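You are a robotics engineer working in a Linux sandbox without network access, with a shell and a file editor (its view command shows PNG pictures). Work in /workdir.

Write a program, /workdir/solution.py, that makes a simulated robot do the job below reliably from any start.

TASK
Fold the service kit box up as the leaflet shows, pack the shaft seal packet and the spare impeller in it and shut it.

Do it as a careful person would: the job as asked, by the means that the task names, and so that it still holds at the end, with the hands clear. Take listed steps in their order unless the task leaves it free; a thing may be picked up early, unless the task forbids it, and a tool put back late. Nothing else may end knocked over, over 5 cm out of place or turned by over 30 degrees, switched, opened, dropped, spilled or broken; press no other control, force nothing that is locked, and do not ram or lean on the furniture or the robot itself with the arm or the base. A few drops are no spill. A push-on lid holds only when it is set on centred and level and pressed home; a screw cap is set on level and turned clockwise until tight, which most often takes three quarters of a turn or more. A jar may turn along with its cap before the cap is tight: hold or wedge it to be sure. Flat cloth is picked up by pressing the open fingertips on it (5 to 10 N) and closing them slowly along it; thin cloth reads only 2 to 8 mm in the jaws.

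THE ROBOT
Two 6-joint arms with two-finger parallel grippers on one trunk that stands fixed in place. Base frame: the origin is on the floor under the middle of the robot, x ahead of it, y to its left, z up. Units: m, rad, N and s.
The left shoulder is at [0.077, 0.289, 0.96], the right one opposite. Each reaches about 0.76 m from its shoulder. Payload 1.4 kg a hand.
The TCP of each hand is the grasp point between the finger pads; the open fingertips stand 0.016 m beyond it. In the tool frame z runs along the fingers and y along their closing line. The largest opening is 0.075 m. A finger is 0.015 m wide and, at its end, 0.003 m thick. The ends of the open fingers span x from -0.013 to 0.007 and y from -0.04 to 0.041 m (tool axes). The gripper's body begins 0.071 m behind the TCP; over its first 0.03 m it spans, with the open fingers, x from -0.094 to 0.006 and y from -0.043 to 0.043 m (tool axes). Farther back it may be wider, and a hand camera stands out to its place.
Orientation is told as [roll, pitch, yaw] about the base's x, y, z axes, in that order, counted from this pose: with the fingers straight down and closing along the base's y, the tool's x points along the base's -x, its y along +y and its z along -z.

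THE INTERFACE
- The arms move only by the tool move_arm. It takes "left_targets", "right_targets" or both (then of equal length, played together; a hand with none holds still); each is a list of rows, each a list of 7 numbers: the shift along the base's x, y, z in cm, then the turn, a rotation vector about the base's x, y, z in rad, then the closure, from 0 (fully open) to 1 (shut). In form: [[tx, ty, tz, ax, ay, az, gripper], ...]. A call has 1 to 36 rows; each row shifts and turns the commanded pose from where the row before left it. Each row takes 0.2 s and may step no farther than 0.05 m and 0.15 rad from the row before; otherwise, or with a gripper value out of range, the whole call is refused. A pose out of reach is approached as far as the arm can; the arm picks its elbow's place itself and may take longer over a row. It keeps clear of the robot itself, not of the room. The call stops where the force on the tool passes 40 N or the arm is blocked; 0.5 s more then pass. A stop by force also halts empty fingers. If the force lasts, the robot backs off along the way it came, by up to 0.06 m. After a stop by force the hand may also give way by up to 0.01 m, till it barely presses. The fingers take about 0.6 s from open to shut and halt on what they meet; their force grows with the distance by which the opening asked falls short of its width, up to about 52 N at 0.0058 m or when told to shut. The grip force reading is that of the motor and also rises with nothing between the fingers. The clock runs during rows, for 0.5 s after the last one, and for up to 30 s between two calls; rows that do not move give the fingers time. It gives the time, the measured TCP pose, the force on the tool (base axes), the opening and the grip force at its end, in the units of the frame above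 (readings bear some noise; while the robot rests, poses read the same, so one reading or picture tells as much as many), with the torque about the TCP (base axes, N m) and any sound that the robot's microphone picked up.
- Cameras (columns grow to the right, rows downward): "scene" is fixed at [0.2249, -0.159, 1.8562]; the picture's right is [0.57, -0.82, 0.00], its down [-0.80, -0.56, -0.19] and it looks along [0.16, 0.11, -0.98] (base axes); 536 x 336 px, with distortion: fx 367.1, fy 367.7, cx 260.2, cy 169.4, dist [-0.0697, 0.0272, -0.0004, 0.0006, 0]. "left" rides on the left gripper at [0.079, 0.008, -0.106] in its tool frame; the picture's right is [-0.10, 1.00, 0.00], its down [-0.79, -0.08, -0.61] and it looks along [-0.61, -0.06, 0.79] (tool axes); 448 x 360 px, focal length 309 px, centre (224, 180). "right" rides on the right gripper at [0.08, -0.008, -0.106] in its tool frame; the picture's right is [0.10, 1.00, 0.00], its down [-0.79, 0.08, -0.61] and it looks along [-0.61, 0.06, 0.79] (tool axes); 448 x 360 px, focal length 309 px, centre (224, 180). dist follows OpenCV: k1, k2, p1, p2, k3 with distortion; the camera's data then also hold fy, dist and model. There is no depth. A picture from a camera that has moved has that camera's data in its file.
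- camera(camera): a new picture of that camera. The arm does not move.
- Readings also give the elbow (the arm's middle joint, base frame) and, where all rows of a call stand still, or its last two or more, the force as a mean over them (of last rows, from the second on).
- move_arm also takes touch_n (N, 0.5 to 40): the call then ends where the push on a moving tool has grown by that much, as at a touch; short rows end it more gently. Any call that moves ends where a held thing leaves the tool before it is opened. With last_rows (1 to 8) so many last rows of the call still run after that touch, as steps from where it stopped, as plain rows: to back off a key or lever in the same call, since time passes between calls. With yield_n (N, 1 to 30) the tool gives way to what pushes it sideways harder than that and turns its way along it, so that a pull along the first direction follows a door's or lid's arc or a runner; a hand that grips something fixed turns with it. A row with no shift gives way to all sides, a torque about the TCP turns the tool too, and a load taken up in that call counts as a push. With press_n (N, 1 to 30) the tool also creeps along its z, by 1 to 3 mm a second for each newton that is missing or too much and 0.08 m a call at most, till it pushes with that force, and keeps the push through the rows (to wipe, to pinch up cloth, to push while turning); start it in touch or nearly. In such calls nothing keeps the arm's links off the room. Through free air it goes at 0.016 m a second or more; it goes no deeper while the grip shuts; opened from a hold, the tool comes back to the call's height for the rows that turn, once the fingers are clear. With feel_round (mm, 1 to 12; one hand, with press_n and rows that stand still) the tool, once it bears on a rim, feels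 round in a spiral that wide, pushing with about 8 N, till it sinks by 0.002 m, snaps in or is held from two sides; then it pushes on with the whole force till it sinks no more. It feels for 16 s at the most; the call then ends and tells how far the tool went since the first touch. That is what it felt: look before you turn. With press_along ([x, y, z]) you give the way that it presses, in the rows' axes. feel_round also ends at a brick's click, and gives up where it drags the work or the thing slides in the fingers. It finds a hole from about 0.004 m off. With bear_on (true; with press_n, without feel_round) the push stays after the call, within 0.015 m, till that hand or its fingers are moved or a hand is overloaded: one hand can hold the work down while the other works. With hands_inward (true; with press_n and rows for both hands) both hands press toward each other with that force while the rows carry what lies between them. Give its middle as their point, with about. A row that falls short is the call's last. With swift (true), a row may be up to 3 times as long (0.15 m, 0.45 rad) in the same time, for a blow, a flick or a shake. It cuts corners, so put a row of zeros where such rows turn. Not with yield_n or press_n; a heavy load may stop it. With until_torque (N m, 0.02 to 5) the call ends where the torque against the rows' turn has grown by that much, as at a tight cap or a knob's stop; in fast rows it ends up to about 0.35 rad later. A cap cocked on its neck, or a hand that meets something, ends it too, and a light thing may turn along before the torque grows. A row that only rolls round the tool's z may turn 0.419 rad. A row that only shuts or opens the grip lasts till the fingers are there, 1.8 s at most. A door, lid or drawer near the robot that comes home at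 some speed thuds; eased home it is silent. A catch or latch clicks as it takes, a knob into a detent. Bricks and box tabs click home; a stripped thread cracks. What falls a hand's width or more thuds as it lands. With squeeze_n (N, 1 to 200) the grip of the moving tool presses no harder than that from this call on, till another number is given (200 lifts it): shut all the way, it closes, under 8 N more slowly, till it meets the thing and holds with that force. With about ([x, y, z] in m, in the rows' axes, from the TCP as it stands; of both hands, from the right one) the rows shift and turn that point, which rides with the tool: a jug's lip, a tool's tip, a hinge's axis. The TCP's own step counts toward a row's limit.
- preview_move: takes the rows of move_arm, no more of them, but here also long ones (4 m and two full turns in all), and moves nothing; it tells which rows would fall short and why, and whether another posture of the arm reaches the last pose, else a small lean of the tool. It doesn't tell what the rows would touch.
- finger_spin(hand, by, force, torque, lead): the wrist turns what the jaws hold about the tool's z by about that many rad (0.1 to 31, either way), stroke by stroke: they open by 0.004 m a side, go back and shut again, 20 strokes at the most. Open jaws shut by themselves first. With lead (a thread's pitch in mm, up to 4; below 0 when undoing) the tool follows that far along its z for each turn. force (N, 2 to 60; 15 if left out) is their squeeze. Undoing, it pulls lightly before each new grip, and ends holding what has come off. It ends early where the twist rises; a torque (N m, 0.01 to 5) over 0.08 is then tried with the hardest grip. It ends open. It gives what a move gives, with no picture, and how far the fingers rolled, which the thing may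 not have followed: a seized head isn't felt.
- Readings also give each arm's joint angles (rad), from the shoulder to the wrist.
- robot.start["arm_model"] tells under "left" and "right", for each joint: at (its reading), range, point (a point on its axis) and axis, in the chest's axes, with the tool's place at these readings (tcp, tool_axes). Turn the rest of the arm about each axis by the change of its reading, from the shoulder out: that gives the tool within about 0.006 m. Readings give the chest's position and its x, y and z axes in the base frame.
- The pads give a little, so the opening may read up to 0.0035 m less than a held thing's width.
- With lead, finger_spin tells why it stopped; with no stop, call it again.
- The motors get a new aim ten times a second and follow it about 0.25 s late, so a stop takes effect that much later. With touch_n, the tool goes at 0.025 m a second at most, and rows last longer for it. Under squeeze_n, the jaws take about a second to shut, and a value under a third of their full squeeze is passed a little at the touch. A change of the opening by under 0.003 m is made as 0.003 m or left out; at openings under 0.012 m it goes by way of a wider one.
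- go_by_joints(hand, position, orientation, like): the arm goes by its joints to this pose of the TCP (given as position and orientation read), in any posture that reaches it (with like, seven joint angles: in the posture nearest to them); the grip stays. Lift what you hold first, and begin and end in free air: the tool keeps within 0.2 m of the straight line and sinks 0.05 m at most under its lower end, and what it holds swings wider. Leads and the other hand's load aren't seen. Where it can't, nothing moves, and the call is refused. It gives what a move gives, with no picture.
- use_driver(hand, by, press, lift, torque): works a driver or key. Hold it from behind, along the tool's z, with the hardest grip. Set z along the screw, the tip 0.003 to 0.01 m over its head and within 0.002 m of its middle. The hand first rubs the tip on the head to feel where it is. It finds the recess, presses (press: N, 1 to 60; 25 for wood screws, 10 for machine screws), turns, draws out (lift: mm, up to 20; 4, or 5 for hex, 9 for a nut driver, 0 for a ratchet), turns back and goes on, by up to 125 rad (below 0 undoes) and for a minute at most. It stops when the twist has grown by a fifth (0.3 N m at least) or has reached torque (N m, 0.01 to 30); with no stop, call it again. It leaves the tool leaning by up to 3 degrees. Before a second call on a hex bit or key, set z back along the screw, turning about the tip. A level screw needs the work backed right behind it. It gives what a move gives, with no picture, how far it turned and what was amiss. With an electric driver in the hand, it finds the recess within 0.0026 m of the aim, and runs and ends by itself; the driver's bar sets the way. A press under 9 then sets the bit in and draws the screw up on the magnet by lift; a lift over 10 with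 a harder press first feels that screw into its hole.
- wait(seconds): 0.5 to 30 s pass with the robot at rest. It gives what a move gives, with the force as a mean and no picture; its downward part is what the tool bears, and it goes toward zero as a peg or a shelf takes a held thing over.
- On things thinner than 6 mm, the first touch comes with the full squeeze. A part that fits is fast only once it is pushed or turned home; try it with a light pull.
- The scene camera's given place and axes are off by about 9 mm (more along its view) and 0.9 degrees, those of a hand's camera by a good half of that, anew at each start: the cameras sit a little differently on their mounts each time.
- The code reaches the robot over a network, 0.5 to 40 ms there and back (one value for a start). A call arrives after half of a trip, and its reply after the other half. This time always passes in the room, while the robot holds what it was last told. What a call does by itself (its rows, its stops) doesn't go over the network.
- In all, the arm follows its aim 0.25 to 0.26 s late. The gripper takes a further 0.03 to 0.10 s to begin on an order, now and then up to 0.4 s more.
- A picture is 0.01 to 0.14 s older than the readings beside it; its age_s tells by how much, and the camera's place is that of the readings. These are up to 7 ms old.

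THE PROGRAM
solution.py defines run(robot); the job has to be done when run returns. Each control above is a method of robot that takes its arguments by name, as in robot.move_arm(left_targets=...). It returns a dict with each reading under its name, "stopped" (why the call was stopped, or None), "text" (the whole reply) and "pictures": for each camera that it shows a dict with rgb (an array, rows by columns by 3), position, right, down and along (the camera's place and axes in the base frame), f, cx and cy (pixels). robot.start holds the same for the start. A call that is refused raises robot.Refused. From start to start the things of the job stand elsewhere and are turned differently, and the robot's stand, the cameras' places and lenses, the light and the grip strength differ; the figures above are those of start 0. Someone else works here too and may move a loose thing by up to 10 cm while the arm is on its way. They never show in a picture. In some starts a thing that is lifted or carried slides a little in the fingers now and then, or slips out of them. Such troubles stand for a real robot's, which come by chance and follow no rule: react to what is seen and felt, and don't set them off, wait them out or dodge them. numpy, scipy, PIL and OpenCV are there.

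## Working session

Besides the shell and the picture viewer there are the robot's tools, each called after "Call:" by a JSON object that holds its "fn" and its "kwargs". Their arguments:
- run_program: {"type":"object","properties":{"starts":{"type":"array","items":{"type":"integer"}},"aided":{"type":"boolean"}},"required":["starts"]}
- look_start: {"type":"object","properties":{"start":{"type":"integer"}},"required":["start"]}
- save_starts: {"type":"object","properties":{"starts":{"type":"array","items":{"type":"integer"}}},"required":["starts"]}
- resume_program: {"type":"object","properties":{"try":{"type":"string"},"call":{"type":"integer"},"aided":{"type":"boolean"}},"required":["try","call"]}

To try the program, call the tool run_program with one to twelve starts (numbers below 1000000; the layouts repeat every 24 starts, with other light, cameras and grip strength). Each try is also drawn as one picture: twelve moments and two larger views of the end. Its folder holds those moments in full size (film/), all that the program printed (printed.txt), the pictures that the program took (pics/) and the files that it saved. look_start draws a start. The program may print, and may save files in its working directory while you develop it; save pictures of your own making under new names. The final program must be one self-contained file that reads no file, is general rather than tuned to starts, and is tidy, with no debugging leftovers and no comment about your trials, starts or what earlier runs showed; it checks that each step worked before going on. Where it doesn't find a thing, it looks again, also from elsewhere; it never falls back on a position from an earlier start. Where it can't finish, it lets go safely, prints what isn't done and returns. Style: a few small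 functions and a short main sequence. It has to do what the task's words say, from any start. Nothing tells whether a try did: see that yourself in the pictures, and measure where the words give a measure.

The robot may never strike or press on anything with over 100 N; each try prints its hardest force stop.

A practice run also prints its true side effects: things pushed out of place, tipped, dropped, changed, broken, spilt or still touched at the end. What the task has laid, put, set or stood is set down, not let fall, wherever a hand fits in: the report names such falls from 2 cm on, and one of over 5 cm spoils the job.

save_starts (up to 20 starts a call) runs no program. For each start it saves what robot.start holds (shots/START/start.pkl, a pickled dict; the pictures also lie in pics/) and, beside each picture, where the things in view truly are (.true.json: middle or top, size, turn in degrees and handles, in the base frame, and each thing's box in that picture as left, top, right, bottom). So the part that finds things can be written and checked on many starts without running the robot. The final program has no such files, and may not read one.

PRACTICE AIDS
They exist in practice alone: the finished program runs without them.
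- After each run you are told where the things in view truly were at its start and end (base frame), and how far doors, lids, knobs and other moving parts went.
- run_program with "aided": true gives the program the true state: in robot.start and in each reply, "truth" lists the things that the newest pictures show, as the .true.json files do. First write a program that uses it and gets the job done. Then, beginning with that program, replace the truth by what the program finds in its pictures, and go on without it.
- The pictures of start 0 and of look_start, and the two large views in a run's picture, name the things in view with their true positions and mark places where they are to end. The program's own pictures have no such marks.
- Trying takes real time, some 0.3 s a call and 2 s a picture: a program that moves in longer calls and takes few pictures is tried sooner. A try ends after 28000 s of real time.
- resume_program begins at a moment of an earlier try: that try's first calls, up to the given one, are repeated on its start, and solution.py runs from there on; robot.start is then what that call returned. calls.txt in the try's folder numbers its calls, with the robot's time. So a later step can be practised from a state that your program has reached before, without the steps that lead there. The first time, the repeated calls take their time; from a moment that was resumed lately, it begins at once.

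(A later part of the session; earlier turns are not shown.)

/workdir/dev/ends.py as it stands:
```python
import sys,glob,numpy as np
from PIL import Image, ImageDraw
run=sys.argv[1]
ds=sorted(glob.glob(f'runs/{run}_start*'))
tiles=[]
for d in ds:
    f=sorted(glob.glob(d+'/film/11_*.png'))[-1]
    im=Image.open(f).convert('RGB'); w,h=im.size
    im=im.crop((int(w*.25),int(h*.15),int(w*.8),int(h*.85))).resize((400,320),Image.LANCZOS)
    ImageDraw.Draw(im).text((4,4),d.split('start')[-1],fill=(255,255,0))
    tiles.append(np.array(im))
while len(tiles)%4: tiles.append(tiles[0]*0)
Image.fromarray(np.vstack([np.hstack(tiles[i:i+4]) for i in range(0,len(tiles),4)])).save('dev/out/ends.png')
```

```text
truly, parts that move: service kit box back wall turns from 90 (shut) to 0 (open) degrees: -0 at the start, -1.4 to 90.5 on the way, 87.6 at the end; service kit box left side turns from 90 (shut) to 0 (open) degrees: -0 at the start, -0 to 151.9 on the way, 89.7 at the end; service kit box left back ear turns from 90 (shut) to 0 (open) degrees: 0 at the start, -48.2 to 147.6 on the way, 89.5 at the end; service kit box right side turns from 90 (shut) to 0 (open) degrees: -0 at the start, -0 to 149 on the way, 89.6 at the end; service kit box left front ear turns from 90 (shut) to 0 (open) degrees: -0 at the start, -48.2 to 148.7 on the way, 89.6 at the end; service kit box right back ear turns from 90 (shut) to 0 (open) degrees: 0 at the start, -36.9 to 147.1 on the way, 89.5 at the end; service kit box front wall turns from 90 (shut) to 0 (open) degrees: -0 at the start, -0 to 90.5 on the way, 89.5 at the end; service kit box lid turns from 90 (shut) to 0 (open) degrees: 0 at the start, -0.6 to 92.7 on the way, 92.2 at the end

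start 918442: the program ran to its end; ended at 1528 s after 684 calls; force stops 0; side effects: none; picture: runs/140_start918442/film.png
truly, at the start (base frame, m): service kit box middle [0.338, 0.235, 0.741], turned 23.0 degrees; shaft seal packet middle [0.645, 0.043, 0.749], turned 147.0 degrees; service kit box inside top [0.338, 0.237, 0.743], turned 23.0 degrees; spare impeller middle [0.451, -0.03, 0.748], turned 95.0 degrees; service kit box left side middle [0.234, 0.191, 0.741], turned to -0.0 degrees (shut 90.0, open 0.0); service kit box back wall middle [0.298, 0.33, 0.741], turned to -0.0 degrees (shut 90.0, open 0.0); service kit box front wall middle [0.379, 0.14, 0.741], turned to -0.0 degrees (shut 90.0, open 0.0); service kit box left back ear middle [0.195, 0.286, 0.741], turned to 0.0 degrees (shut 90.0, open 0.0); service kit box right side middle [0.443, 0.279, 0.741], turned to -0.0 degrees (shut 90.0, open 0.0); service kit box left front ear middle [0.274, 0.097, 0.741], turned to -0.0 degrees (shut 90.0, open 0.0); service kit box wall top middle [0.39, 0.112, 0.741], turned to -0.0 degrees (shut 90.0, open 0.0); service kit box right back ear middle [0.403, 0.373, 0.741], turned to 0.0 degrees (shut 90.0, open 0.0); service kit box inner wall middle [0.402, 0.085, 0.741], turned to -0.0 degrees (shut 90.0, open 0.0); service kit box right front ear middle [0.482, 0.184, 0.741], turned to -0.0 degrees (shut 90.0, open 0.0); service kit box lid middle [0.26, 0.421, 0.741], turned to 0.0 degrees (shut 90.0, open 0.0); service kit box right lid wing middle [0.353, 0.463, 0.741], turned to 0.0 degrees (shut 90.0, open 0.0)
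truly, at the end (base frame, m): service kit box middle [0.42, 0.043, 0.741], turned 9.0 degrees; shaft seal packet middle [0.456, 0.049, 0.752], turned -171.0 degrees; service kit box inside top [0.42, 0.045, 0.743], turned 9.0 degrees; spare impeller middle [0.382, 0.036, 0.751], turned 64.0 degrees; leaflet middle [0.549, 0.477, 0.873], turned -54.0 degrees; service kit box wall top middle [0.432, -0.029, 0.795], turned to 81.9 degrees (shut 90.0, open 0.0); service kit box front wall middle [0.432, -0.032, 0.768], turned to 89.5 degrees (shut 90.0, open 0.0); service kit box inner wall middle [0.431, -0.025, 0.769], turned to 97.2 degrees (shut 90.0, open 0.0); service kit box lid flap middle [0.43, -0.021, 0.773], turned to 87.6 degrees (shut 90.0, open 0.0); service kit box left back ear middle [0.352, 0.107, 0.768], turned to 89.5 degrees (shut 90.0, open 0.0); service kit box back wall middle [0.407, 0.12, 0.768], turned to 87.6 degrees (shut 90.0, open 0.0); service kit box right front ear middle [0.488, -0.02, 0.768], turned to 89.6 degrees (shut 90.0, open 0.0); service kit box left side middle [0.335, 0.029, 0.768], turned to 90.9 degrees (shut 90.0, open 0.0); service kit box right back ear middle [0.465, 0.125, 0.768], turned to 89.5 degrees (shut 90.0, open 0.0); service kit box lid middle [0.419, 0.05, 0.795], turned to 92.1 degrees (shut 90.0, open 0.0)
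truly, parts that move: service kit box left side turns from 90 (shut) to 0 (open) degrees: -0 at the start, -0.1 to 147.2 on the way, 90.9 at the end; service kit box back wall turns from 90 (shut) to 0 (open) degrees: -0 at the start, -2.1 to 90.5 on the way, 87.6 at the end; service kit box front wall turns from 90 (shut) to 0 (open) degrees: -0 at the start, -0 to 90.5 on the way, 89.5 at the end; service kit box left back ear turns from 90 (shut) to 0 (open) degrees: 0 at the start, -28.3 to 148.7 on the way, 89.5 at the end; service kit box right side turns from 90 (shut) to 0 (open) degrees: -0 at the start, -0 to 158 on the way, 89.6 at the end; service kit box left front ear turns from 90 (shut) to 0 (open) degrees: -0 at the start, -28.4 to 148.1 on the way, 89.6 at the end; service kit box wall top turns from 90 (shut) to 0 (open) degrees: -0 at the start, -0 to 98.5 on the way, 81.9 at the end; service kit box right back ear turns from 90 (shut) to 0 (open) degrees: 0 at the start, -68.2 to 147 on the way, 89.5 at the end

start 305118: the program ran to its end; ended at 1241 s after 579 calls; force stops 0; side effects: none; picture: runs/140_start305118/film.png
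truly, at the start (base frame, m): service kit box middle [0.407, 0.17, 0.741], turned 81.0 degrees; shaft seal packet middle [0.667, 0.104, 0.749], turned -34.0 degrees; service kit box inside top [0.405, 0.17, 0.743], turned 81.0 degrees; spare impeller middle [0.67, -0.059, 0.748], turned 103.0 degrees; service kit box back wall middle [0.305, 0.185, 0.741], turned to -0.0 degrees (shut 90.0, open 0.0); service kit box right back ear middle [0.323, 0.297, 0.741], turned to 0.0 degrees (shut 90.0, open 0.0); service kit box right side middle [0.424, 0.281, 0.741], turned to -0.0 degrees (shut 90.0, open 0.0); service kit box lid middle [0.208, 0.2, 0.741], turned to -0.0 degrees (shut 90.0, open 0.0); service kit box left back ear middle [0.288, 0.074, 0.741], turned to 0.0 degrees (shut 90.0, open 0.0); service kit box right lid wing middle [0.22, 0.302, 0.741], turned to 0.0 degrees (shut 90.0, open 0.0); service kit box left side middle [0.39, 0.058, 0.741], turned to -0.0 degrees (shut 90.0, open 0.0); service kit box left lid wing middle [0.189, 0.1, 0.741], turned to 0.0 degrees (shut 90.0, open 0.0); service kit box front wall middle [0.509, 0.154, 0.741], turned to -0.0 degrees (shut 90.0, open 0.0); service kit box right front ear middle [0.525, 0.266, 0.741], turned to -0.0 degrees (shut 90.0, open 0.0); service kit box wall top middle [0.538, 0.149, 0.741], turned to -0.0 degrees (shut 90.0, open 0.0); service kit box left front ear middle [0.491, 0.042, 0.741], turned to -0.0 degrees (shut 90.0, open 0.0)
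truly, at the end (base frame, m): service kit box middle [0.433, 0.057, 0.741], turned 9.0 degrees; shaft seal packet middle [0.463, 0.062, 0.752], turned 12.0 degrees; service kit box inside top [0.433, 0.059, 0.743], turned 9.0 degrees; spare impeller middle [0.392, 0.05, 0.751], turned 88.0 degrees; service kit box left back ear middle [0.365, 0.121, 0.768], turned to 89.5 degrees (shut 90.0, open 0.0); service kit box wall top middle [0.445, -0.015, 0.795], turned to 87.5 degrees (shut 90.0, open 0.0); service kit box front wall middle [0.445, -0.019, 0.768], turned to 89.5 degrees (shut 90.0, open 0.0); service kit box inner wall middle [0.444, -0.012, 0.769], turned to 91.7 degrees (shut 90.0, open 0.0); service kit box lid flap middle [0.444, -0.007, 0.768], turned to 85.9 degrees (shut 90.0, open 0.0); service kit box right back ear middle [0.478, 0.139, 0.768], turned to 89.5 degrees (shut 90.0, open 0.0); service kit box left side middle [0.348, 0.044, 0.768], turned to 90.1 degrees (shut 90.0, open 0.0); service kit box right front ear middle [0.501, -0.006, 0.768], turned to 89.6 degrees (shut 90.0, open 0.0); service kit box lid middle [0.432, 0.064, 0.792], turned to 93.9 degrees (shut 90.0, open 0.0)
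truly, parts that move: service kit box back wall turns from 90 (shut) to 0 (open) degrees: -0 at the start, -2.3 to 90.5 on the way, 87.8 at the end; service kit box right back ear turns from 90 (shut) to 0 (open) degrees: 0 at the start, -69.2 to 147.4 on the way, 89.5 at the end; service kit box right side turns from 90 (shut) to 0 (open) degrees: -0 at the start, -0 to 158.2 on the way, 89.6 at the end; service kit box lid turns from 90 (shut) to 0 (open) degrees: -0 at the start, -0.5 to 94.2 on the way, 93.9 at the end; service kit box left back ear turns from 90 (shut) to 0 (open) degrees: 0 at the start, -55.7 to 148.2 on the way, 89.5 at the end; service kit box right lid wing turns from 90 (shut) to 0 (open) degrees: 0 at the start, 0 to 172 on the way, 99 at the end; service kit box left side turns from 90 (shut) to 0 (open) degrees: -0 at the start, -0.1 to 154.1 on the way, 90.1 at the end; service kit box left lid wing turns from 90 (shut) to 0 (open) degrees: 0 at the start, 0 to 171.4 on the way, 98.4 at the end

start 47761: the program ran to its end; ended at 1124 s after 549 calls; force stops 0; side effects: none; picture: runs/140_start47761/film.png
truly, at the start (base frame, m): service kit box middle [0.421, 0.17, 0.741], turned 25.0 degrees; shaft seal packet middle [0.524, -0.183, 0.749], turned -166.0 degrees; service kit box inside top [0.42, 0.171, 0.743], turned 25.0 degrees; spare impeller middle [0.451, -0.123, 0.748], turned 144.0 degrees; service kit box left side middle [0.319, 0.121, 0.741], turned to -0.0 degrees (shut 90.0, open 0.0); service kit box left back ear middle [0.275, 0.214, 0.741], turned to 0.0 degrees (shut 90.0, open 0.0); service kit box left front ear middle [0.363, 0.028, 0.741], turned to -0.0 degrees (shut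 90.0, open 0.0); service kit box back wall middle [0.377, 0.263, 0.741], turned to -0.0 degrees (shut 90.0, open 0.0); service kit box left lid wing middle [0.241, 0.31, 0.741], turned to 0.0 degrees (shut 90.0, open 0.0); service kit box front wall middle [0.465, 0.076, 0.741], turned to -0.0 degrees (shut 90.0, open 0.0); service kit box wall top middle [0.478, 0.049, 0.741], turned to -0.0 degrees (shut 90.0, open 0.0); service kit box lid middle [0.335, 0.351, 0.741], turned to 0.0 degrees (shut 90.0, open 0.0); service kit box inner wall middle [0.491, 0.023, 0.741], turned to -0.0 degrees (shut 90.0, open 0.0); service kit box right side middle [0.523, 0.218, 0.741], turned to -0.0 degrees (shut 90.0, open 0.0); service kit box right back ear middle [0.479, 0.311, 0.741], turned to 0.0 degrees (shut 90.0, open 0.0); service kit box right front ear middle [0.567, 0.125, 0.741], turned to -0.0 degrees (shut 90.0, open 0.0)
truly, at the end (base frame, m): service kit box middle [0.43, 0.038, 0.741], turned 7.0 degrees; shaft seal packet middle [0.464, 0.046, 0.752], turned -175.0 degrees; service kit box inside top [0.43, 0.039, 0.743], turned 7.0 degrees; spare impeller middle [0.39, 0.031, 0.751], turned 128.0 degrees; service kit box wall top middle [0.44, -0.035, 0.795], turned to 87.0 degrees (shut 90.0, open 0.0); service kit box front wall middle [0.44, -0.038, 0.768], turned to 89.5 degrees (shut 90.0, open 0.0); service kit box inner wall middle [0.439, -0.031, 0.769], turned to 92.2 degrees (shut 90.0, open 0.0); service kit box lid flap middle [0.439, -0.027, 0.773], turned to 87.5 degrees (shut 90.0, open 0.0); service kit box left back ear middle [0.364, 0.103, 0.768], turned to 89.5 degrees (shut 90.0, open 0.0); leaflet middle [0.614, 0.429, 0.873],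 turned -37.0 degrees; service kit box left side middle [0.344, 0.026, 0.768], turned to 89.5 degrees (shut 90.0, open 0.0); service kit box right front ear middle [0.497, -0.028, 0.768], turned to 89.6 degrees (shut 90.0, open 0.0); service kit box left lid wing middle [0.352, 0.031, 0.775], turned to 99.2 degrees (shut 90.0, open 0.0); service kit box right back ear middle [0.478, 0.118, 0.768], turned to 89.5 degrees (shut 90.0, open 0.0); service kit box lid middle [0.429, 0.045, 0.795], turned to 92.2 degrees (shut 90.0, open 0.0)
truly, parts that move: service kit box left side turns from 90 (shut) to 0 (open) degrees: -0 at the start, -0 to 153.5 on the way, 89.5 at the end; service kit box left back ear turns from 90 (shut) to 0 (open) degrees: 0 at the start, -53.6 to 147.7 on the way, 89.5 at the end; service kit box left front ear turns from 90 (shut) to 0 (open) degrees: -0 at the start, -53.7 to 147.9 on the way, 89.6 at the end; service kit box back wall turns from 90 (shut) to 0 (open) degrees: -0 at the start, -1.7 to 90.5 on the way, 87.6 at the end; service kit box left lid wing turns from 90 (shut) to 0 (open) degrees: 0 at the start, 0 to 172 on the way, 99.2 at the end; service kit box front wall turns from 90 (shut) to 0 (open) degrees: -0 at the start, -0 to 90.5 on the way, 89.5 at the end; service kit box wall top turns from 90 (shut) to 0 (open) degrees: -0 at the start, -0.5 to 98.4 on the way, 87 at the end; service kit box lid turns from 90 (shut) to 0 (open) degrees: 0 at the start, -0.6 to 92.2 on the way, 92.2 at the end

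start 660029: the program ran to its end; ended at 1167 s after 573 calls; force stops 0; side effects: none; picture: runs/140_start660029/film.png
truly, at the start (base frame, m): service kit box middle [0.399, 0.084, 0.741], turned 22.0 degrees; shaft seal packet middle [0.713, 0.063, 0.749], turned -166.0 degrees; service kit box inside top [0.398, 0.086, 0.743], turned 22.0 degrees; spare impeller middle [0.543, -0.14, 0.748], turned 6.0 degrees; service kit box left back ear middle [0.256, 0.137, 0.741], turned to 0.0 degrees (shut 90.0, open 0.0); service kit box back wall middle [0.36, 0.18, 0.741], turned to -0.0 degrees (shut 90.0, open 0.0); service kit box left lid wing middle [0.227, 0.235, 0.741], turned to 0.0 degrees (shut 90.0, open 0.0); service kit box lid middle [0.323, 0.271, 0.741], turned to 0.0 degrees (shut 90.0, open 0.0); service kit box left side middle [0.294, 0.042, 0.741], turned to -0.0 degrees (shut 90.0, open 0.0); service kit box right back ear middle [0.465, 0.222, 0.741], turned to 0.0 degrees (shut 90.0, open 0.0); service kit box right lid wing middle [0.417, 0.312, 0.741], turned to 0.0 degrees (shut 90.0, open 0.0); service kit box lid flap middle [0.288, 0.357, 0.741], turned to 0.0 degrees (shut 90.0, open 0.0); service kit box right side middle [0.504, 0.127, 0.741], turned to -0.0 degrees (shut 90.0, open 0.0); service kit box left front ear middle [0.333, -0.053, 0.741], turned to -0.0 degrees (shut 90.0, open 0.0); service kit box front wall middle [0.438, -0.011, 0.741], turned to -0.0 degrees (shut 90.0, open 0.0); service kit box wall top middle [0.449, -0.039, 0.741], turned to -0.0 degrees (shut 90.0, open 0.0)
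truly, at the end (base frame, m): service kit box middle [0.421, 0.035, 0.741], turned 10.0 degrees; shaft seal packet middle [0.454, 0.044, 0.752], turned -170.0 degrees; service kit box inside top [0.421, 0.037, 0.743], turned 10.0 degrees; spare impeller middle [0.381, 0.03, 0.751], turned -8.0 degrees; leaflet middle [0.541, 0.438, 0.873], turned -33.0 degrees; service kit box wall top middle [0.433, -0.037, 0.795], turned to 86.8 degrees (shut 90.0, open 0.0); service kit box front wall middle [0.434, -0.04, 0.768], turned to 89.5 degrees (shut 90.0, open 0.0); service kit box inner wall middle [0.433, -0.033, 0.769], turned to 92.4 degrees (shut 90.0, open 0.0); service kit box lid flap middle [0.432, -0.029, 0.774], turned to 87.9 degrees (shut 90.0, open 0.0); service kit box left back ear middle [0.352, 0.098, 0.768], turned to 89.5 degrees (shut 90.0, open 0.0); service kit box left side middle [0.336, 0.021, 0.768], turned to 90.0 degrees (shut 90.0, open 0.0); service kit box right front ear middle [0.49, -0.027, 0.768], turned to 89.6 degrees (shut 90.0, open 0.0); service kit box right back ear middle [0.465, 0.117, 0.768], turned to 89.5 degrees (shut 90.0, open 0.0); service kit box lid middle [0.42, 0.042, 0.795], turned to 91.8 degrees (shut 90.0, open 0.0)
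truly, parts that move: service kit box left back ear turns from 90 (shut) to 0 (open) degrees: 0 at the start, -62.4 to 147.6 on the way, 89.5 at the end; service kit box back wall turns from 90 (shut) to 0 (open) degrees: -0 at the start, -2.6 to 90.5 on the way, 87.6 at the end; service kit box left lid wing turns from 90 (shut) to 0 (open) degrees: 0 at the start, 0 to 172 on the way, 99.8 at the end; service kit box lid turns from 90 (shut) to 0 (open) degrees: 0 at the start, -0.5 to 92.2 on the way, 91.8 at the end; service kit box left side turns from 90 (shut) to 0 (open) degrees: -0 at the start, -0 to 156.1 on the way, 90 at the end; service kit box right back ear turns from 90 (shut) to 0 (open) degrees: 0 at the start, -55.2 to 145.7 on the way, 89.5 at the end; service kit box right lid wing turns from 90 (shut) to 0 (open) degrees: 0 at the start, 0 to 160.5 on the way, 92.5 at the end; service kit box lid flap turns from 90 (shut) to 0 (open) degrees: 0 at the start, 0 to 136.4 on the way, 87.9 at the end

start 129876: the program ran to its end; ended at 1110 s after 540 calls; force stops 0; side effects: none; picture: runs/140_start129876/film.png
truly, at the start (base frame, m): service kit box middle [0.395, 0.1, 0.741], turned 51.0 degrees; shaft seal packet middle [0.613, -0.101, 0.749], turned 170.0 degrees; service kit box inside top [0.393, 0.101, 0.743], turned 51.0 degrees; spare impeller middle [0.574, -0.241, 0.748], turned 100.0 degrees; service kit box left back ear middle [0.244, 0.077, 0.741], turned to 0.0 degrees (shut 90.0, open 0.0); service kit box left side middle [0.323, 0.012, 0.741], turned to -0.0 degrees (shut 90.0, open 0.0); service kit box back wall middle [0.315, 0.165, 0.741], turned to -0.0 degrees (shut 90.0, open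 0.0); service kit box left lid wing middle [0.172, 0.15, 0.741], turned to 0.0 degrees (shut 90.0, open 0.0); service kit box lid middle [0.239, 0.227, 0.741], turned to 0.0 degrees (shut 90.0, open 0.0); service kit box left front ear middle [0.403, -0.052, 0.741], turned to -0.0 degrees (shut 90.0, open 0.0); service kit box front wall middle [0.475, 0.035, 0.741], turned to -0.0 degrees (shut 90.0, open 0.0); service kit box right back ear middle [0.387, 0.252, 0.741], turned to 0.0 degrees (shut 90.0, open 0.0); service kit box right side middle [0.466, 0.188, 0.741], turned to -0.0 degrees (shut 90.0, open 0.0); service kit box lid flap middle [0.166, 0.286, 0.741], turned to 0.0 degrees (shut 90.0, open 0.0); service kit box right lid wing middle [0.301, 0.308, 0.741], turned to 0.0 degrees (shut 90.0, open 0.0); service kit box wall top middle [0.498, 0.016, 0.741], turned to -0.0 degrees (shut 90.0, open 0.0)
truly, at the end (base frame, m): service kit box middle [0.424, 0.042, 0.741], turned 7.0 degrees; shaft seal packet middle [0.456, 0.047, 0.752], turned -173.0 degrees; service kit box inside top [0.424, 0.044, 0.743], turned 7.0 degrees; spare impeller middle [0.383, 0.036, 0.751], turned 99.0 degrees; service kit box wall top middle [0.433, -0.03, 0.795], turned to 86.1 degrees (shut 90.0, open 0.0); service kit box front wall middle [0.434, -0.034, 0.768], turned to 89.5 degrees (shut 90.0, open 0.0); service kit box left back ear middle [0.358, 0.108, 0.768], turned to 89.5 degrees (shut 90.0, open 0.0); service kit box inner wall middle [0.433, -0.027, 0.769], turned to 93.1 degrees (shut 90.0, open 0.0); service kit box lid flap middle [0.432, -0.022, 0.773], turned to 87.5 degrees (shut 90.0, open 0.0); leaflet middle [0.631, 0.402, 0.873], turned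 -39.0 degrees; service kit box right front ear middle [0.49, -0.023, 0.768], turned to 89.6 degrees (shut 90.0, open 0.0); service kit box left side middle [0.338, 0.031, 0.768], turned to 90.4 degrees (shut 90.0, open 0.0); service kit box right back ear middle [0.471, 0.123, 0.768], turned to 89.5 degrees (shut 90.0, open 0.0); service kit box lid middle [0.423, 0.05, 0.795], turned to 92.3 degrees (shut 90.0, open 0.0)
truly, parts that move: service kit box left back ear turns from 90 (shut) to 0 (open) degrees: 0 at the start, -57.3 to 147.7 on the way, 89.5 at the end; service kit box left side turns from 90 (shut) to 0 (open) degrees: -0 at the start, -0 to 154.6 on the way, 90.4 at the end; service kit box back wall turns from 90 (shut) to 0 (open) degrees: -0 at the start, -2.3 to 90.5 on the way, 87.6 at the end; service kit box left lid wing turns from 90 (shut) to 0 (open) degrees: 0 at the start, 0 to 170.4 on the way, 97.9 at the end; service kit box lid turns from 90 (shut) to 0 (open) degrees: 0 at the start, -0.6 to 92.3 on the way, 92.3 at the end; service kit box left front ear turns from 90 (shut) to 0 (open) degrees: -0 at the start, -57.4 to 148.7 on the way, 89.6 at the end; service kit box front wall turns from 90 (shut) to 0 (open) degrees: -0 at the start, -0 to 90.5 on the way, 89.5 at the end; service kit box right back ear turns from 90 (shut) to 0 (open) degrees: 0 at the start, -36.6 to 146.7 on the way, 89.5 at the end

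start 873051: the program ran to its end; ended at 1175 s after 578 calls; force stops 0; side effects: none; picture: runs/140_start873051/film.png
truly, at the start (base frame, m): service kit box middle [0.377, 0.13, 0.741], turned 60.0 degrees; shaft seal packet middle [0.538, -0.136, 0.749], turned -14.0 degrees; service kit box inside top [0.376, 0.13, 0.743], turned 60.0 degrees; spare impeller middle [0.641, -0.002, 0.748], turned -165.0 degrees; service kit box right side middle [0.433, 0.228, 0.741], turned to -0.0 degrees (shut 90.0, open 0.0); service kit box right back ear middle [0.344, 0.278, 0.741], turned to 0.0 degrees (shut 90.0, open 0.0); service kit box back wall middle [0.287, 0.181, 0.741], turned to -0.0 degrees (shut 90.0, open 0.0); service kit box right front ear middle [0.522, 0.177, 0.741], turned to -0.0 degrees (shut 90.0, open 0.0); service kit box right lid wing middle [0.25, 0.319, 0.741], turned to 0.0 degrees (shut 90.0, open 0.0); service kit box front wall middle [0.467, 0.079, 0.741], turned to -0.0 degrees (shut 90.0, open 0.0); service kit box lid middle [0.202, 0.229, 0.741], turned to 0.0 degrees (shut 90.0, open 0.0); service kit box wall top middle [0.493, 0.064, 0.741], turned to -0.0 degrees (shut 90.0, open 0.0); service kit box left side middle [0.321, 0.031, 0.741], turned to -0.0 degrees (shut 90.0, open 0.0); service kit box left back ear middle [0.232, 0.082, 0.741], turned to 0.0 degrees (shut 90.0, open 0.0); service kit box inner wall middle [0.519, 0.05, 0.741], turned to -0.0 degrees (shut 90.0, open 0.0); service kit box left lid wing middle [0.149, 0.141, 0.741], turned to 0.0 degrees (shut 90.0, open 0.0)
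truly, at the end (base frame, m): service kit box middle [0.425, 0.051, 0.741], turned 8.0 degrees; shaft seal packet middle [0.457, 0.057, 0.752], turned 7.0 degrees; service kit box inside top [0.424, 0.053, 0.743], turned 8.0 degrees; spare impeller middle [0.386, 0.047, 0.751], turned 164.0 degrees; service kit box wall top middle [0.435, -0.021, 0.795], turned to 83.7 degrees (shut 90.0, open 0.0); leaflet middle [0.589, 0.451, 0.873], turned -30.0 degrees; service kit box front wall middle [0.436, -0.025, 0.768], turned to 89.5 degrees (shut 90.0, open 0.0); service kit box left back ear middle [0.358, 0.116, 0.768], turned to 89.5 degrees (shut 90.0, open 0.0); service kit box inner wall middle [0.435, -0.018, 0.769], turned to 95.4 degrees (shut 90.0, open 0.0); service kit box lid flap middle [0.434, -0.013, 0.773], turned to 87.4 degrees (shut 90.0, open 0.0); service kit box right front ear middle [0.492, -0.013, 0.768], turned to 89.6 degrees (shut 90.0, open 0.0); service kit box left side middle [0.339, 0.039, 0.768], turned to 90.4 degrees (shut 90.0, open 0.0); service kit box right back ear middle [0.471, 0.132, 0.768], turned to 89.5 degrees (shut 90.0, open 0.0); service kit box lid middle [0.424, 0.058, 0.795], turned to 92.3 degrees (shut 90.0, open 0.0)
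truly, parts that move: service kit box right side turns from 90 (shut) to 0 (open) degrees: -0 at the start, -0 to 148.1 on the way, 89.6 at the end; service kit box right back ear turns from 90 (shut) to 0 (open) degrees: 0 at the start, -32.9 to 147.4 on the way, 89.5 at the end; service kit box back wall turns from 90 (shut) to 0 (open) degrees: -0 at the start, -1.2 to 90.5 on the way, 87.6 at the end; service kit box right front ear turns from 90 (shut) to 0 (open) degrees: -0 at the start, -33 to 147.5 on the way, 89.6 at the end; service kit box right lid wing turns from 90 (shut) to 0 (open) degrees: 0 at the start, 0 to 164.8 on the way, 94.8 at the end; service kit box front wall turns from 90 (shut) to 0 (open) degrees: -0 at the start, -0 to 90.5 on the way, 89.5 at the end; service kit box lid turns from 90 (shut) to 0 (open) degrees: 0 at the start, -0.5 to 92.7 on the way, 92.3 at the end; service kit box wall top turns from 90 (shut) to 0 (open) degrees: -0 at the start, -1.3 to 98.4 on the way, 83.7 at the end

start 219994: the program ran to its end; ended at 1198 s after 592 calls; force stops 0; side effects: none; picture: runs/140_start219994/film.png
truly, at the start (base frame, m): service kit box middle [0.338, 0.235, 0.741], turned 23.0 degrees; shaft seal packet middle [0.645, 0.044, 0.749], turned 147.0 degrees; service kit box inside top [0.338, 0.237, 0.743], turned 23.0 degrees; spare impeller middle [0.451, -0.03, 0.748], turned 95.0 degrees; service kit box back wall middle [0.298, 0.33, 0.741], turned to -0.0 degrees (shut 90.0, open 0.0); service kit box left side middle [0.234, 0.191, 0.741], turned to -0.0 degrees (shut 90.0, open 0.0); service kit box left back ear middle [0.195, 0.286, 0.741], turned to 0.0 degrees (shut 90.0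, open 0.0); service kit box front wall middle [0.378, 0.14, 0.741], turned to -0.0 degrees (shut 90.0, open 0.0); service kit box right side middle [0.443, 0.279, 0.741], turned to -0.0 degrees (shut 90.0, open 0.0); service kit box right back ear middle [0.403, 0.373, 0.741], turned to 0.0 degrees (shut 90.0, open 0.0); service kit box left front ear middle [0.274, 0.097, 0.741], turned to -0.0 degrees (shut 90.0, open 0.0); service kit box lid middle [0.26, 0.421, 0.741], turned to 0.0 degrees (shut 90.0, open 0.0); service kit box wall top middle [0.39, 0.112, 0.741], turned to -0.0 degrees (shut 90.0, open 0.0); service kit box left lid wing middle [0.165, 0.384, 0.741], turned to 0.0 degrees (shut 90.0, open 0.0); service kit box right front ear middle [0.482, 0.184, 0.741], turned to -0.0 degrees (shut 90.0, open 0.0); service kit box inner wall middle [0.401, 0.085, 0.741], turned to -0.0 degrees (shut 90.0, open 0.0)
truly, at the end (base frame, m): service kit box middle [0.422, 0.045, 0.741], turned 9.0 degrees; shaft seal packet middle [0.457, 0.051, 0.752], turned -170.0 degrees; service kit box inside top [0.422, 0.047, 0.743], turned 9.0 degrees; spare impeller middle [0.384, 0.039, 0.751], turned 64.0 degrees; leaflet middle [0.549, 0.477, 0.873], turned -54.0 degrees; service kit box wall top middle [0.434, -0.027, 0.795], turned to 83.3 degrees (shut 90.0, open 0.0); service kit box front wall middle [0.434, -0.03, 0.768], turned to 89.5 degrees (shut 90.0, open 0.0); service kit box inner wall middle [0.433, -0.023, 0.769], turned to 95.8 degrees (shut 90.0, open 0.0); service kit box lid flap middle [0.432, -0.019, 0.774], turned to 87.9 degrees (shut 90.0, open 0.0); service kit box left back ear middle [0.354, 0.109, 0.768], turned to 89.5 degrees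 (shut 90.0, open 0.0); service kit box back wall middle [0.409, 0.122, 0.768], turned to 87.6 degrees (shut 90.0, open 0.0); service kit box right front ear middle [0.49, -0.018, 0.768], turned to 89.6 degrees (shut 90.0, open 0.0); service kit box left side middle [0.337, 0.031, 0.768], turned to 90.3 degrees (shut 90.0, open 0.0); service kit box right back ear middle [0.466, 0.127, 0.768], turned to 89.5 degrees (shut 90.0, open 0.0); service kit box lid middle [0.421, 0.052, 0.795], turned to 91.8 degrees (shut 90.0, open 0.0)
truly, parts that move: service kit box back wall turns from 90 (shut) to 0 (open) degrees: -0 at the start, -1.9 to 90.5 on the way, 87.6 at the end; service kit box left side turns from 90 (shut) to 0 (open) degrees: -0 at the start, -0.1 to 150.8 on the way, 90.3 at the end; service kit box left back ear turns from 90 (shut) to 0 (open) degrees: 0 at the start, -44.2 to 148.3 on the way, 89.5 at the end; service kit box front wall turns from 90 (shut) to 0 (open) degrees: -0 at the start, -0 to 90.5 on the way, 89.5 at the end; service kit box right side turns from 90 (shut) to 0 (open) degrees: -0 at the start, -0 to 158.4 on the way, 89.5 at the end; service kit box right back ear turns from 90 (shut) to 0 (open) degrees: 0 at the start, -69.9 to 147.5 on the way, 89.5 at the end; service kit box left front ear turns from 90 (shut) to 0 (open) degrees: -0 at the start, -44.3 to 147.9 on the way, 89.6 at the end; service kit box lid turns from 90 (shut) to 0 (open) degrees: 0 at the start, -0.7 to 92.2 on the way, 91.8 at the end

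start 450608: the program ran to its end; ended at 1152 s after 565 calls; force stops 0; side effects: none; picture: runs/140_start450608/film.png
truly, at the start (base frame, m): service kit box middle [0.388, 0.226, 0.741], turned 28.0 degrees; shaft seal packet middle [0.597, 0.011, 0.749], turned 83.0 degrees; service kit box inside top [0.387, 0.227, 0.743], turned 28.0 degrees; spare impeller middle [0.521, -0.056, 0.748], turned 74.0 degrees; service kit box left side middle [0.288, 0.172, 0.741], turned to -0.0 degrees (shut 90.0, open 0.0); service kit box left back ear middle [0.24, 0.263, 0.741], turned to 0.0 degrees (shut 90.0, open 0.0); service kit box left front ear middle [0.337, 0.082, 0.741], turned to -0.0 degrees (shut 90.0, open 0.0); service kit box back wall middle [0.34, 0.317, 0.741], turned to -0.0 degrees (shut 90.0, open 0.0); service kit box front wall middle [0.437, 0.135, 0.741], turned to -0.0 degrees (shut 90.0, open 0.0); service kit box wall top middle [0.451, 0.108, 0.741], turned to -0.0 degrees (shut 90.0, open 0.0); service kit box left lid wing middle [0.202, 0.358, 0.741], turned to 0.0 degrees (shut 90.0, open 0.0); service kit box inner wall middle [0.465, 0.082, 0.741], turned to -0.0 degrees (shut 90.0, open 0.0); service kit box lid middle [0.293, 0.403, 0.741], turned to 0.0 degrees (shut 90.0, open 0.0); service kit box right side middle [0.488, 0.279, 0.741], turned to -0.0 degrees (shut 90.0, open 0.0); service kit box right back ear middle [0.44, 0.369, 0.741], turned to 0.0 degrees (shut 90.0, open 0.0); service kit box right front ear middle [0.536, 0.188, 0.741], turned to -0.0 degrees (shut 90.0, open 0.0)
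truly, at the end (base frame, m): service kit box middle [0.435, 0.055, 0.741], turned 13.0 degrees; shaft seal packet middle [0.467, 0.064, 0.752], turned 12.0 degrees; service kit box inside top [0.435, 0.057, 0.743], turned 13.0 degrees; spare impeller middle [0.397, 0.05, 0.751], turned 57.0 degrees; service kit box wall top middle [0.451, -0.016, 0.795], turned to 81.1 degrees (shut 90.0, open 0.0); service kit box left back ear middle [0.363, 0.115, 0.768], turned to 89.5 degrees (shut 90.0, open 0.0); service kit box front wall middle [0.452, -0.02, 0.768], turned to 89.5 degrees (shut 90.0, open 0.0); service kit box inner wall middle [0.45, -0.013, 0.769], turned to 98.0 degrees (shut 90.0, open 0.0); service kit box lid flap middle [0.449, -0.008, 0.772], turned to 87.4 degrees (shut 90.0, open 0.0); leaflet middle [0.593, 0.562, 0.873], turned -32.0 degrees; service kit box left side middle [0.35, 0.036, 0.768], turned to 89.5 degrees (shut 90.0, open 0.0); service kit box right back ear middle [0.475, 0.14, 0.768], turned to 89.5 degrees (shut 90.0, open 0.0); service kit box right front ear middle [0.507, -0.004, 0.768], turned to 89.6 degrees (shut 90.0, open 0.0); service kit box lid middle [0.433, 0.062, 0.794], turned to 92.4 degrees (shut 90.0, open 0.0)
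truly, parts that move: service kit box left side turns from 90 (shut) to 0 (open) degrees: -0 at the start, -0.1 to 154.9 on the way, 89.5 at the end; service kit box left back ear turns from 90 (shut) to 0 (open) degrees: 0 at the start, -58 to 147.5 on the way, 89.5 at the end; service kit box left front ear turns from 90 (shut) to 0 (open) degrees: -0 at the start, -58 to 148.1 on the way, 89.6 at the end; service kit box back wall turns from 90 (shut) to 0 (open) degrees: -0 at the start, -4.4 to 90.5 on the way, 87.6 at the end; service kit box front wall turns from 90 (shut) to 0 (open) degrees: -0 at the start, -0 to 90.5 on the way, 89.5 at the end; service kit box wall top turns from 90 (shut) to 0 (open) degrees: -0 at the start, -0 to 98.4 on the way, 81.1 at the end; service kit box left lid wing turns from 90 (shut) to 0 (open) degrees: 0 at the start, 0 to 172 on the way, 98.9 at the end; service kit box inner wall turns from 90 (shut) to 0 (open) degrees: -0 at the start, -0.4 to 109.3 on the way, 98 at the end

start 999983: the program ran to its end; ended at 1465 s after 696 calls; force stops 0; side effects: none; picture: runs/140_start999983/film.png
truly, at the start (base frame, m): service kit box middle [0.429, 0.195, 0.741], turned -17.0 degrees; shaft seal packet middle [0.627, -0.139, 0.749], turned 103.0 degrees; service kit box inside top [0.43, 0.196, 0.743], turned -17.0 degrees; spare impeller middle [0.365, -0.23, 0.748], turned 148.0 degrees; service kit box left front ear middle [0.292, 0.129, 0.741], turned to -0.0 degrees (shut 90.0, open 0.0); service kit box left side middle [0.321, 0.227, 0.741], turned to -0.0 degrees (shut 90.0, open 0.0); service kit box front wall middle [0.4, 0.096, 0.741], turned to -0.0 degrees (shut 90.0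, open 0.0); service kit box wall top middle [0.391, 0.067, 0.741], turned to -0.0 degrees (shut 90.0, open 0.0); service kit box inner wall middle [0.382, 0.039, 0.741], turned to -0.0 degrees (shut 90.0, open 0.0); service kit box left back ear middle [0.351, 0.325, 0.741], turned to 0.0 degrees (shut 90.0, open 0.0); service kit box back wall middle [0.459, 0.293, 0.741], turned to -0.0 degrees (shut 90.0, open 0.0); service kit box right front ear middle [0.508, 0.064, 0.741], turned to -0.0 degrees (shut 90.0, open 0.0); service kit box right side middle [0.538, 0.162, 0.741], turned to -0.0 degrees (shut 90.0, open 0.0); service kit box left lid wing middle [0.391, 0.42, 0.741], turned to 0.0 degrees (shut 90.0, open 0.0); service kit box right back ear middle [0.567, 0.26, 0.741], turned to 0.0 degrees (shut 90.0, open 0.0); service kit box lid middle [0.488, 0.387, 0.741], turned to 0.0 degrees (shut 90.0, open 0.0)
truly, at the end (base frame, m): service kit box middle [0.422, 0.052, 0.741], turned 8.0 degrees; shaft seal packet middle [0.46, 0.055, 0.752], turned 8.0 degrees; service kit box inside top [0.422, 0.053, 0.743], turned 8.0 degrees; spare impeller middle [0.38, 0.044, 0.751], turned 149.0 degrees; service kit box wall top middle [0.432, -0.021, 0.795], turned to 86.4 degrees (shut 90.0, open 0.0); service kit box front wall middle [0.432, -0.024, 0.768], turned to 89.5 degrees (shut 90.0, open 0.0); service kit box left back ear middle [0.355, 0.116, 0.768], turned to 89.5 degrees (shut 90.0, open 0.0); service kit box inner wall middle [0.431, -0.017, 0.769], turned to 92.8 degrees (shut 90.0, open 0.0); service kit box lid flap middle [0.431, -0.013, 0.774], turned to 87.9 degrees (shut 90.0, open 0.0); service kit box back wall middle [0.411,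 0.129, 0.768], turned to 87.6 degrees (shut 90.0, open 0.0); service kit box right front ear middle [0.489, -0.013, 0.768], turned to 89.6 degrees (shut 90.0, open 0.0); service kit box left side middle [0.336, 0.04, 0.768], turned to 90.0 degrees (shut 90.0, open 0.0); service kit box left lid wing middle [0.342, 0.044, 0.775], turned to 96.1 degrees (shut 90.0, open 0.0); service kit box right back ear middle [0.468, 0.132, 0.768], turned to 89.5 degrees (shut 90.0, open 0.0); service kit box lid middle [0.421, 0.059, 0.795], turned to 91.8 degrees (shut 90.0, open 0.0)
truly, parts that move: service kit box left front ear turns from 90 (shut) to 0 (open) degrees: -0 at the start, -56.5 to 148.6 on the way, 89.6 at the end; service kit box left side turns from 90 (shut) to 0 (open) degrees: -0 at the start, -0 to 154.2 on the way, 90 at the end; service kit box front wall turns from 90 (shut) to 0 (open) degrees: -0 at the start, -0.1 to 90.5 on the way, 89.5 at the end; service kit box wall top turns from 90 (shut) to 0 (open) degrees: -0 at the start, -0.3 to 98.4 on the way, 86.4 at the end; service kit box inner wall turns from 90 (shut) to 0 (open) degrees: -0 at the start, -0.3 to 110.6 on the way, 92.8 at the end; service kit box left back ear turns from 90 (shut) to 0 (open) degrees: 0 at the start, -56.4 to 147.5 on the way, 89.5 at the end; service kit box back wall turns from 90 (shut) to 0 (open) degrees: -0 at the start, -2.5 to 90.5 on the way, 87.6 at the end; service kit box right front ear turns from 90 (shut) to 0 (open) degrees: -0 at the start, -69.1 to 147.1 on the way, 89.6 at the end
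```

```bash
cd /workdir; for d in runs/140_start*; do echo "$d: $(cat $d/printed.txt | head -5)"; cmp $d/solution.py solution.py; done; python dev/ends.py 140; cmp solution.py dev/final_138.py && echo final-in-place
```

```text
runs/140_start129876: 
runs/140_start219994: 
runs/140_start305118: 
runs/140_start450608: 
runs/140_start47761: 
runs/140_start562337: 
runs/140_start660029: 
runs/140_start731905: 
runs/140_start84210: 
runs/140_start873051: 
runs/140_start918442: 
runs/140_start999983: 
final-in-place
```

View /workdir/dev/out/ends.png

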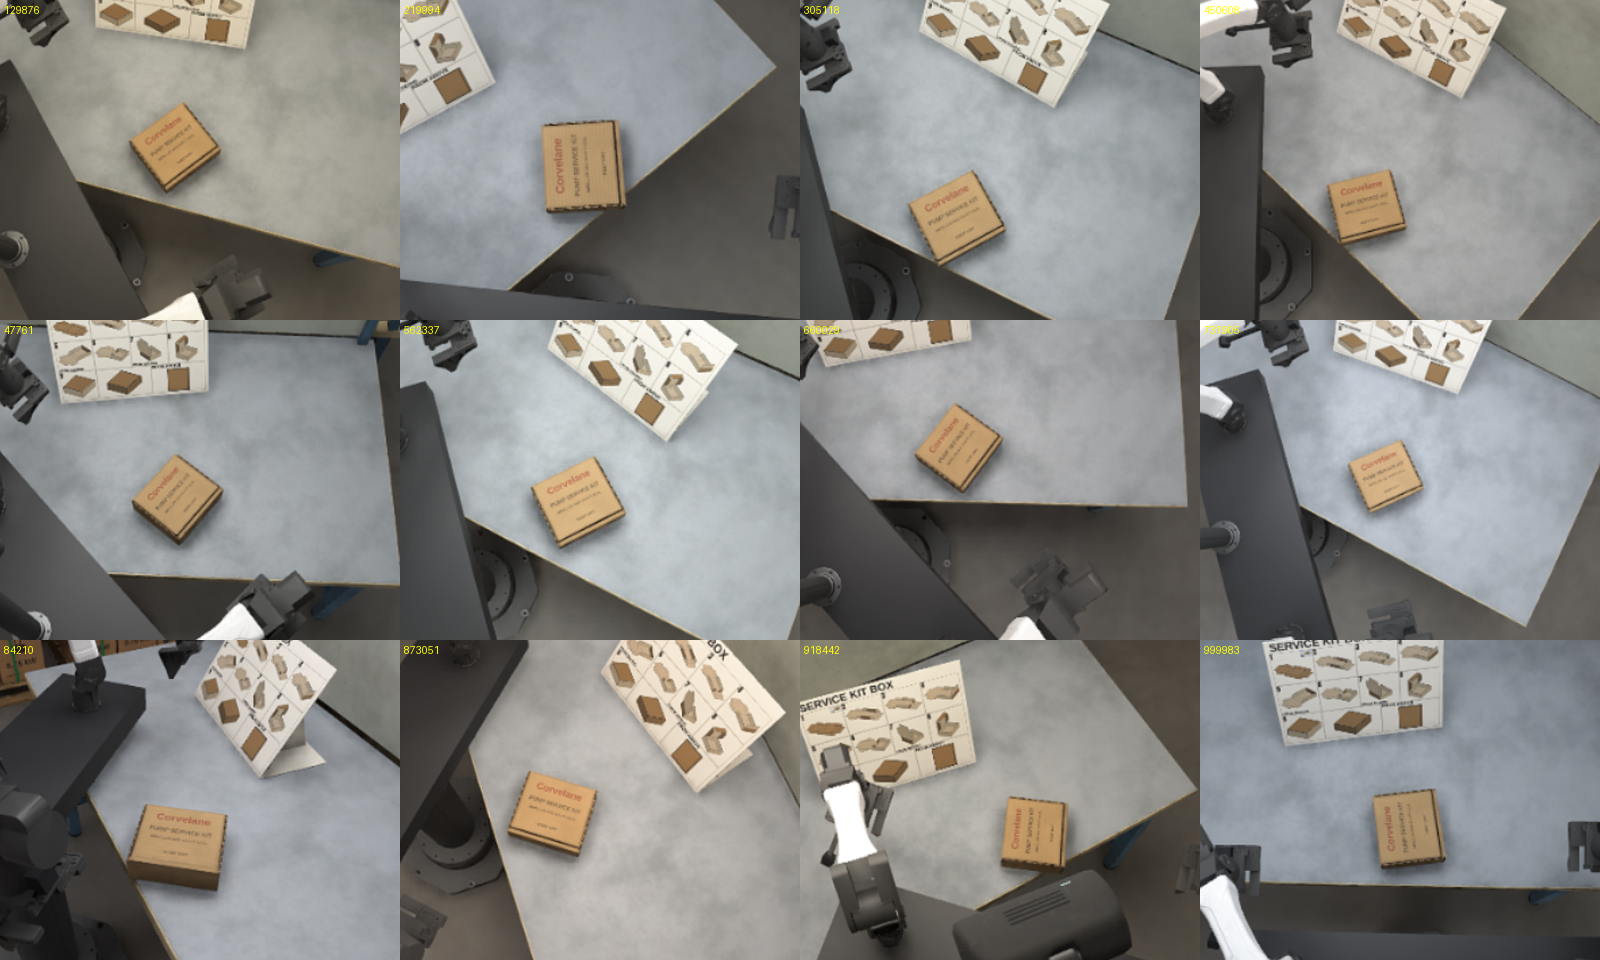

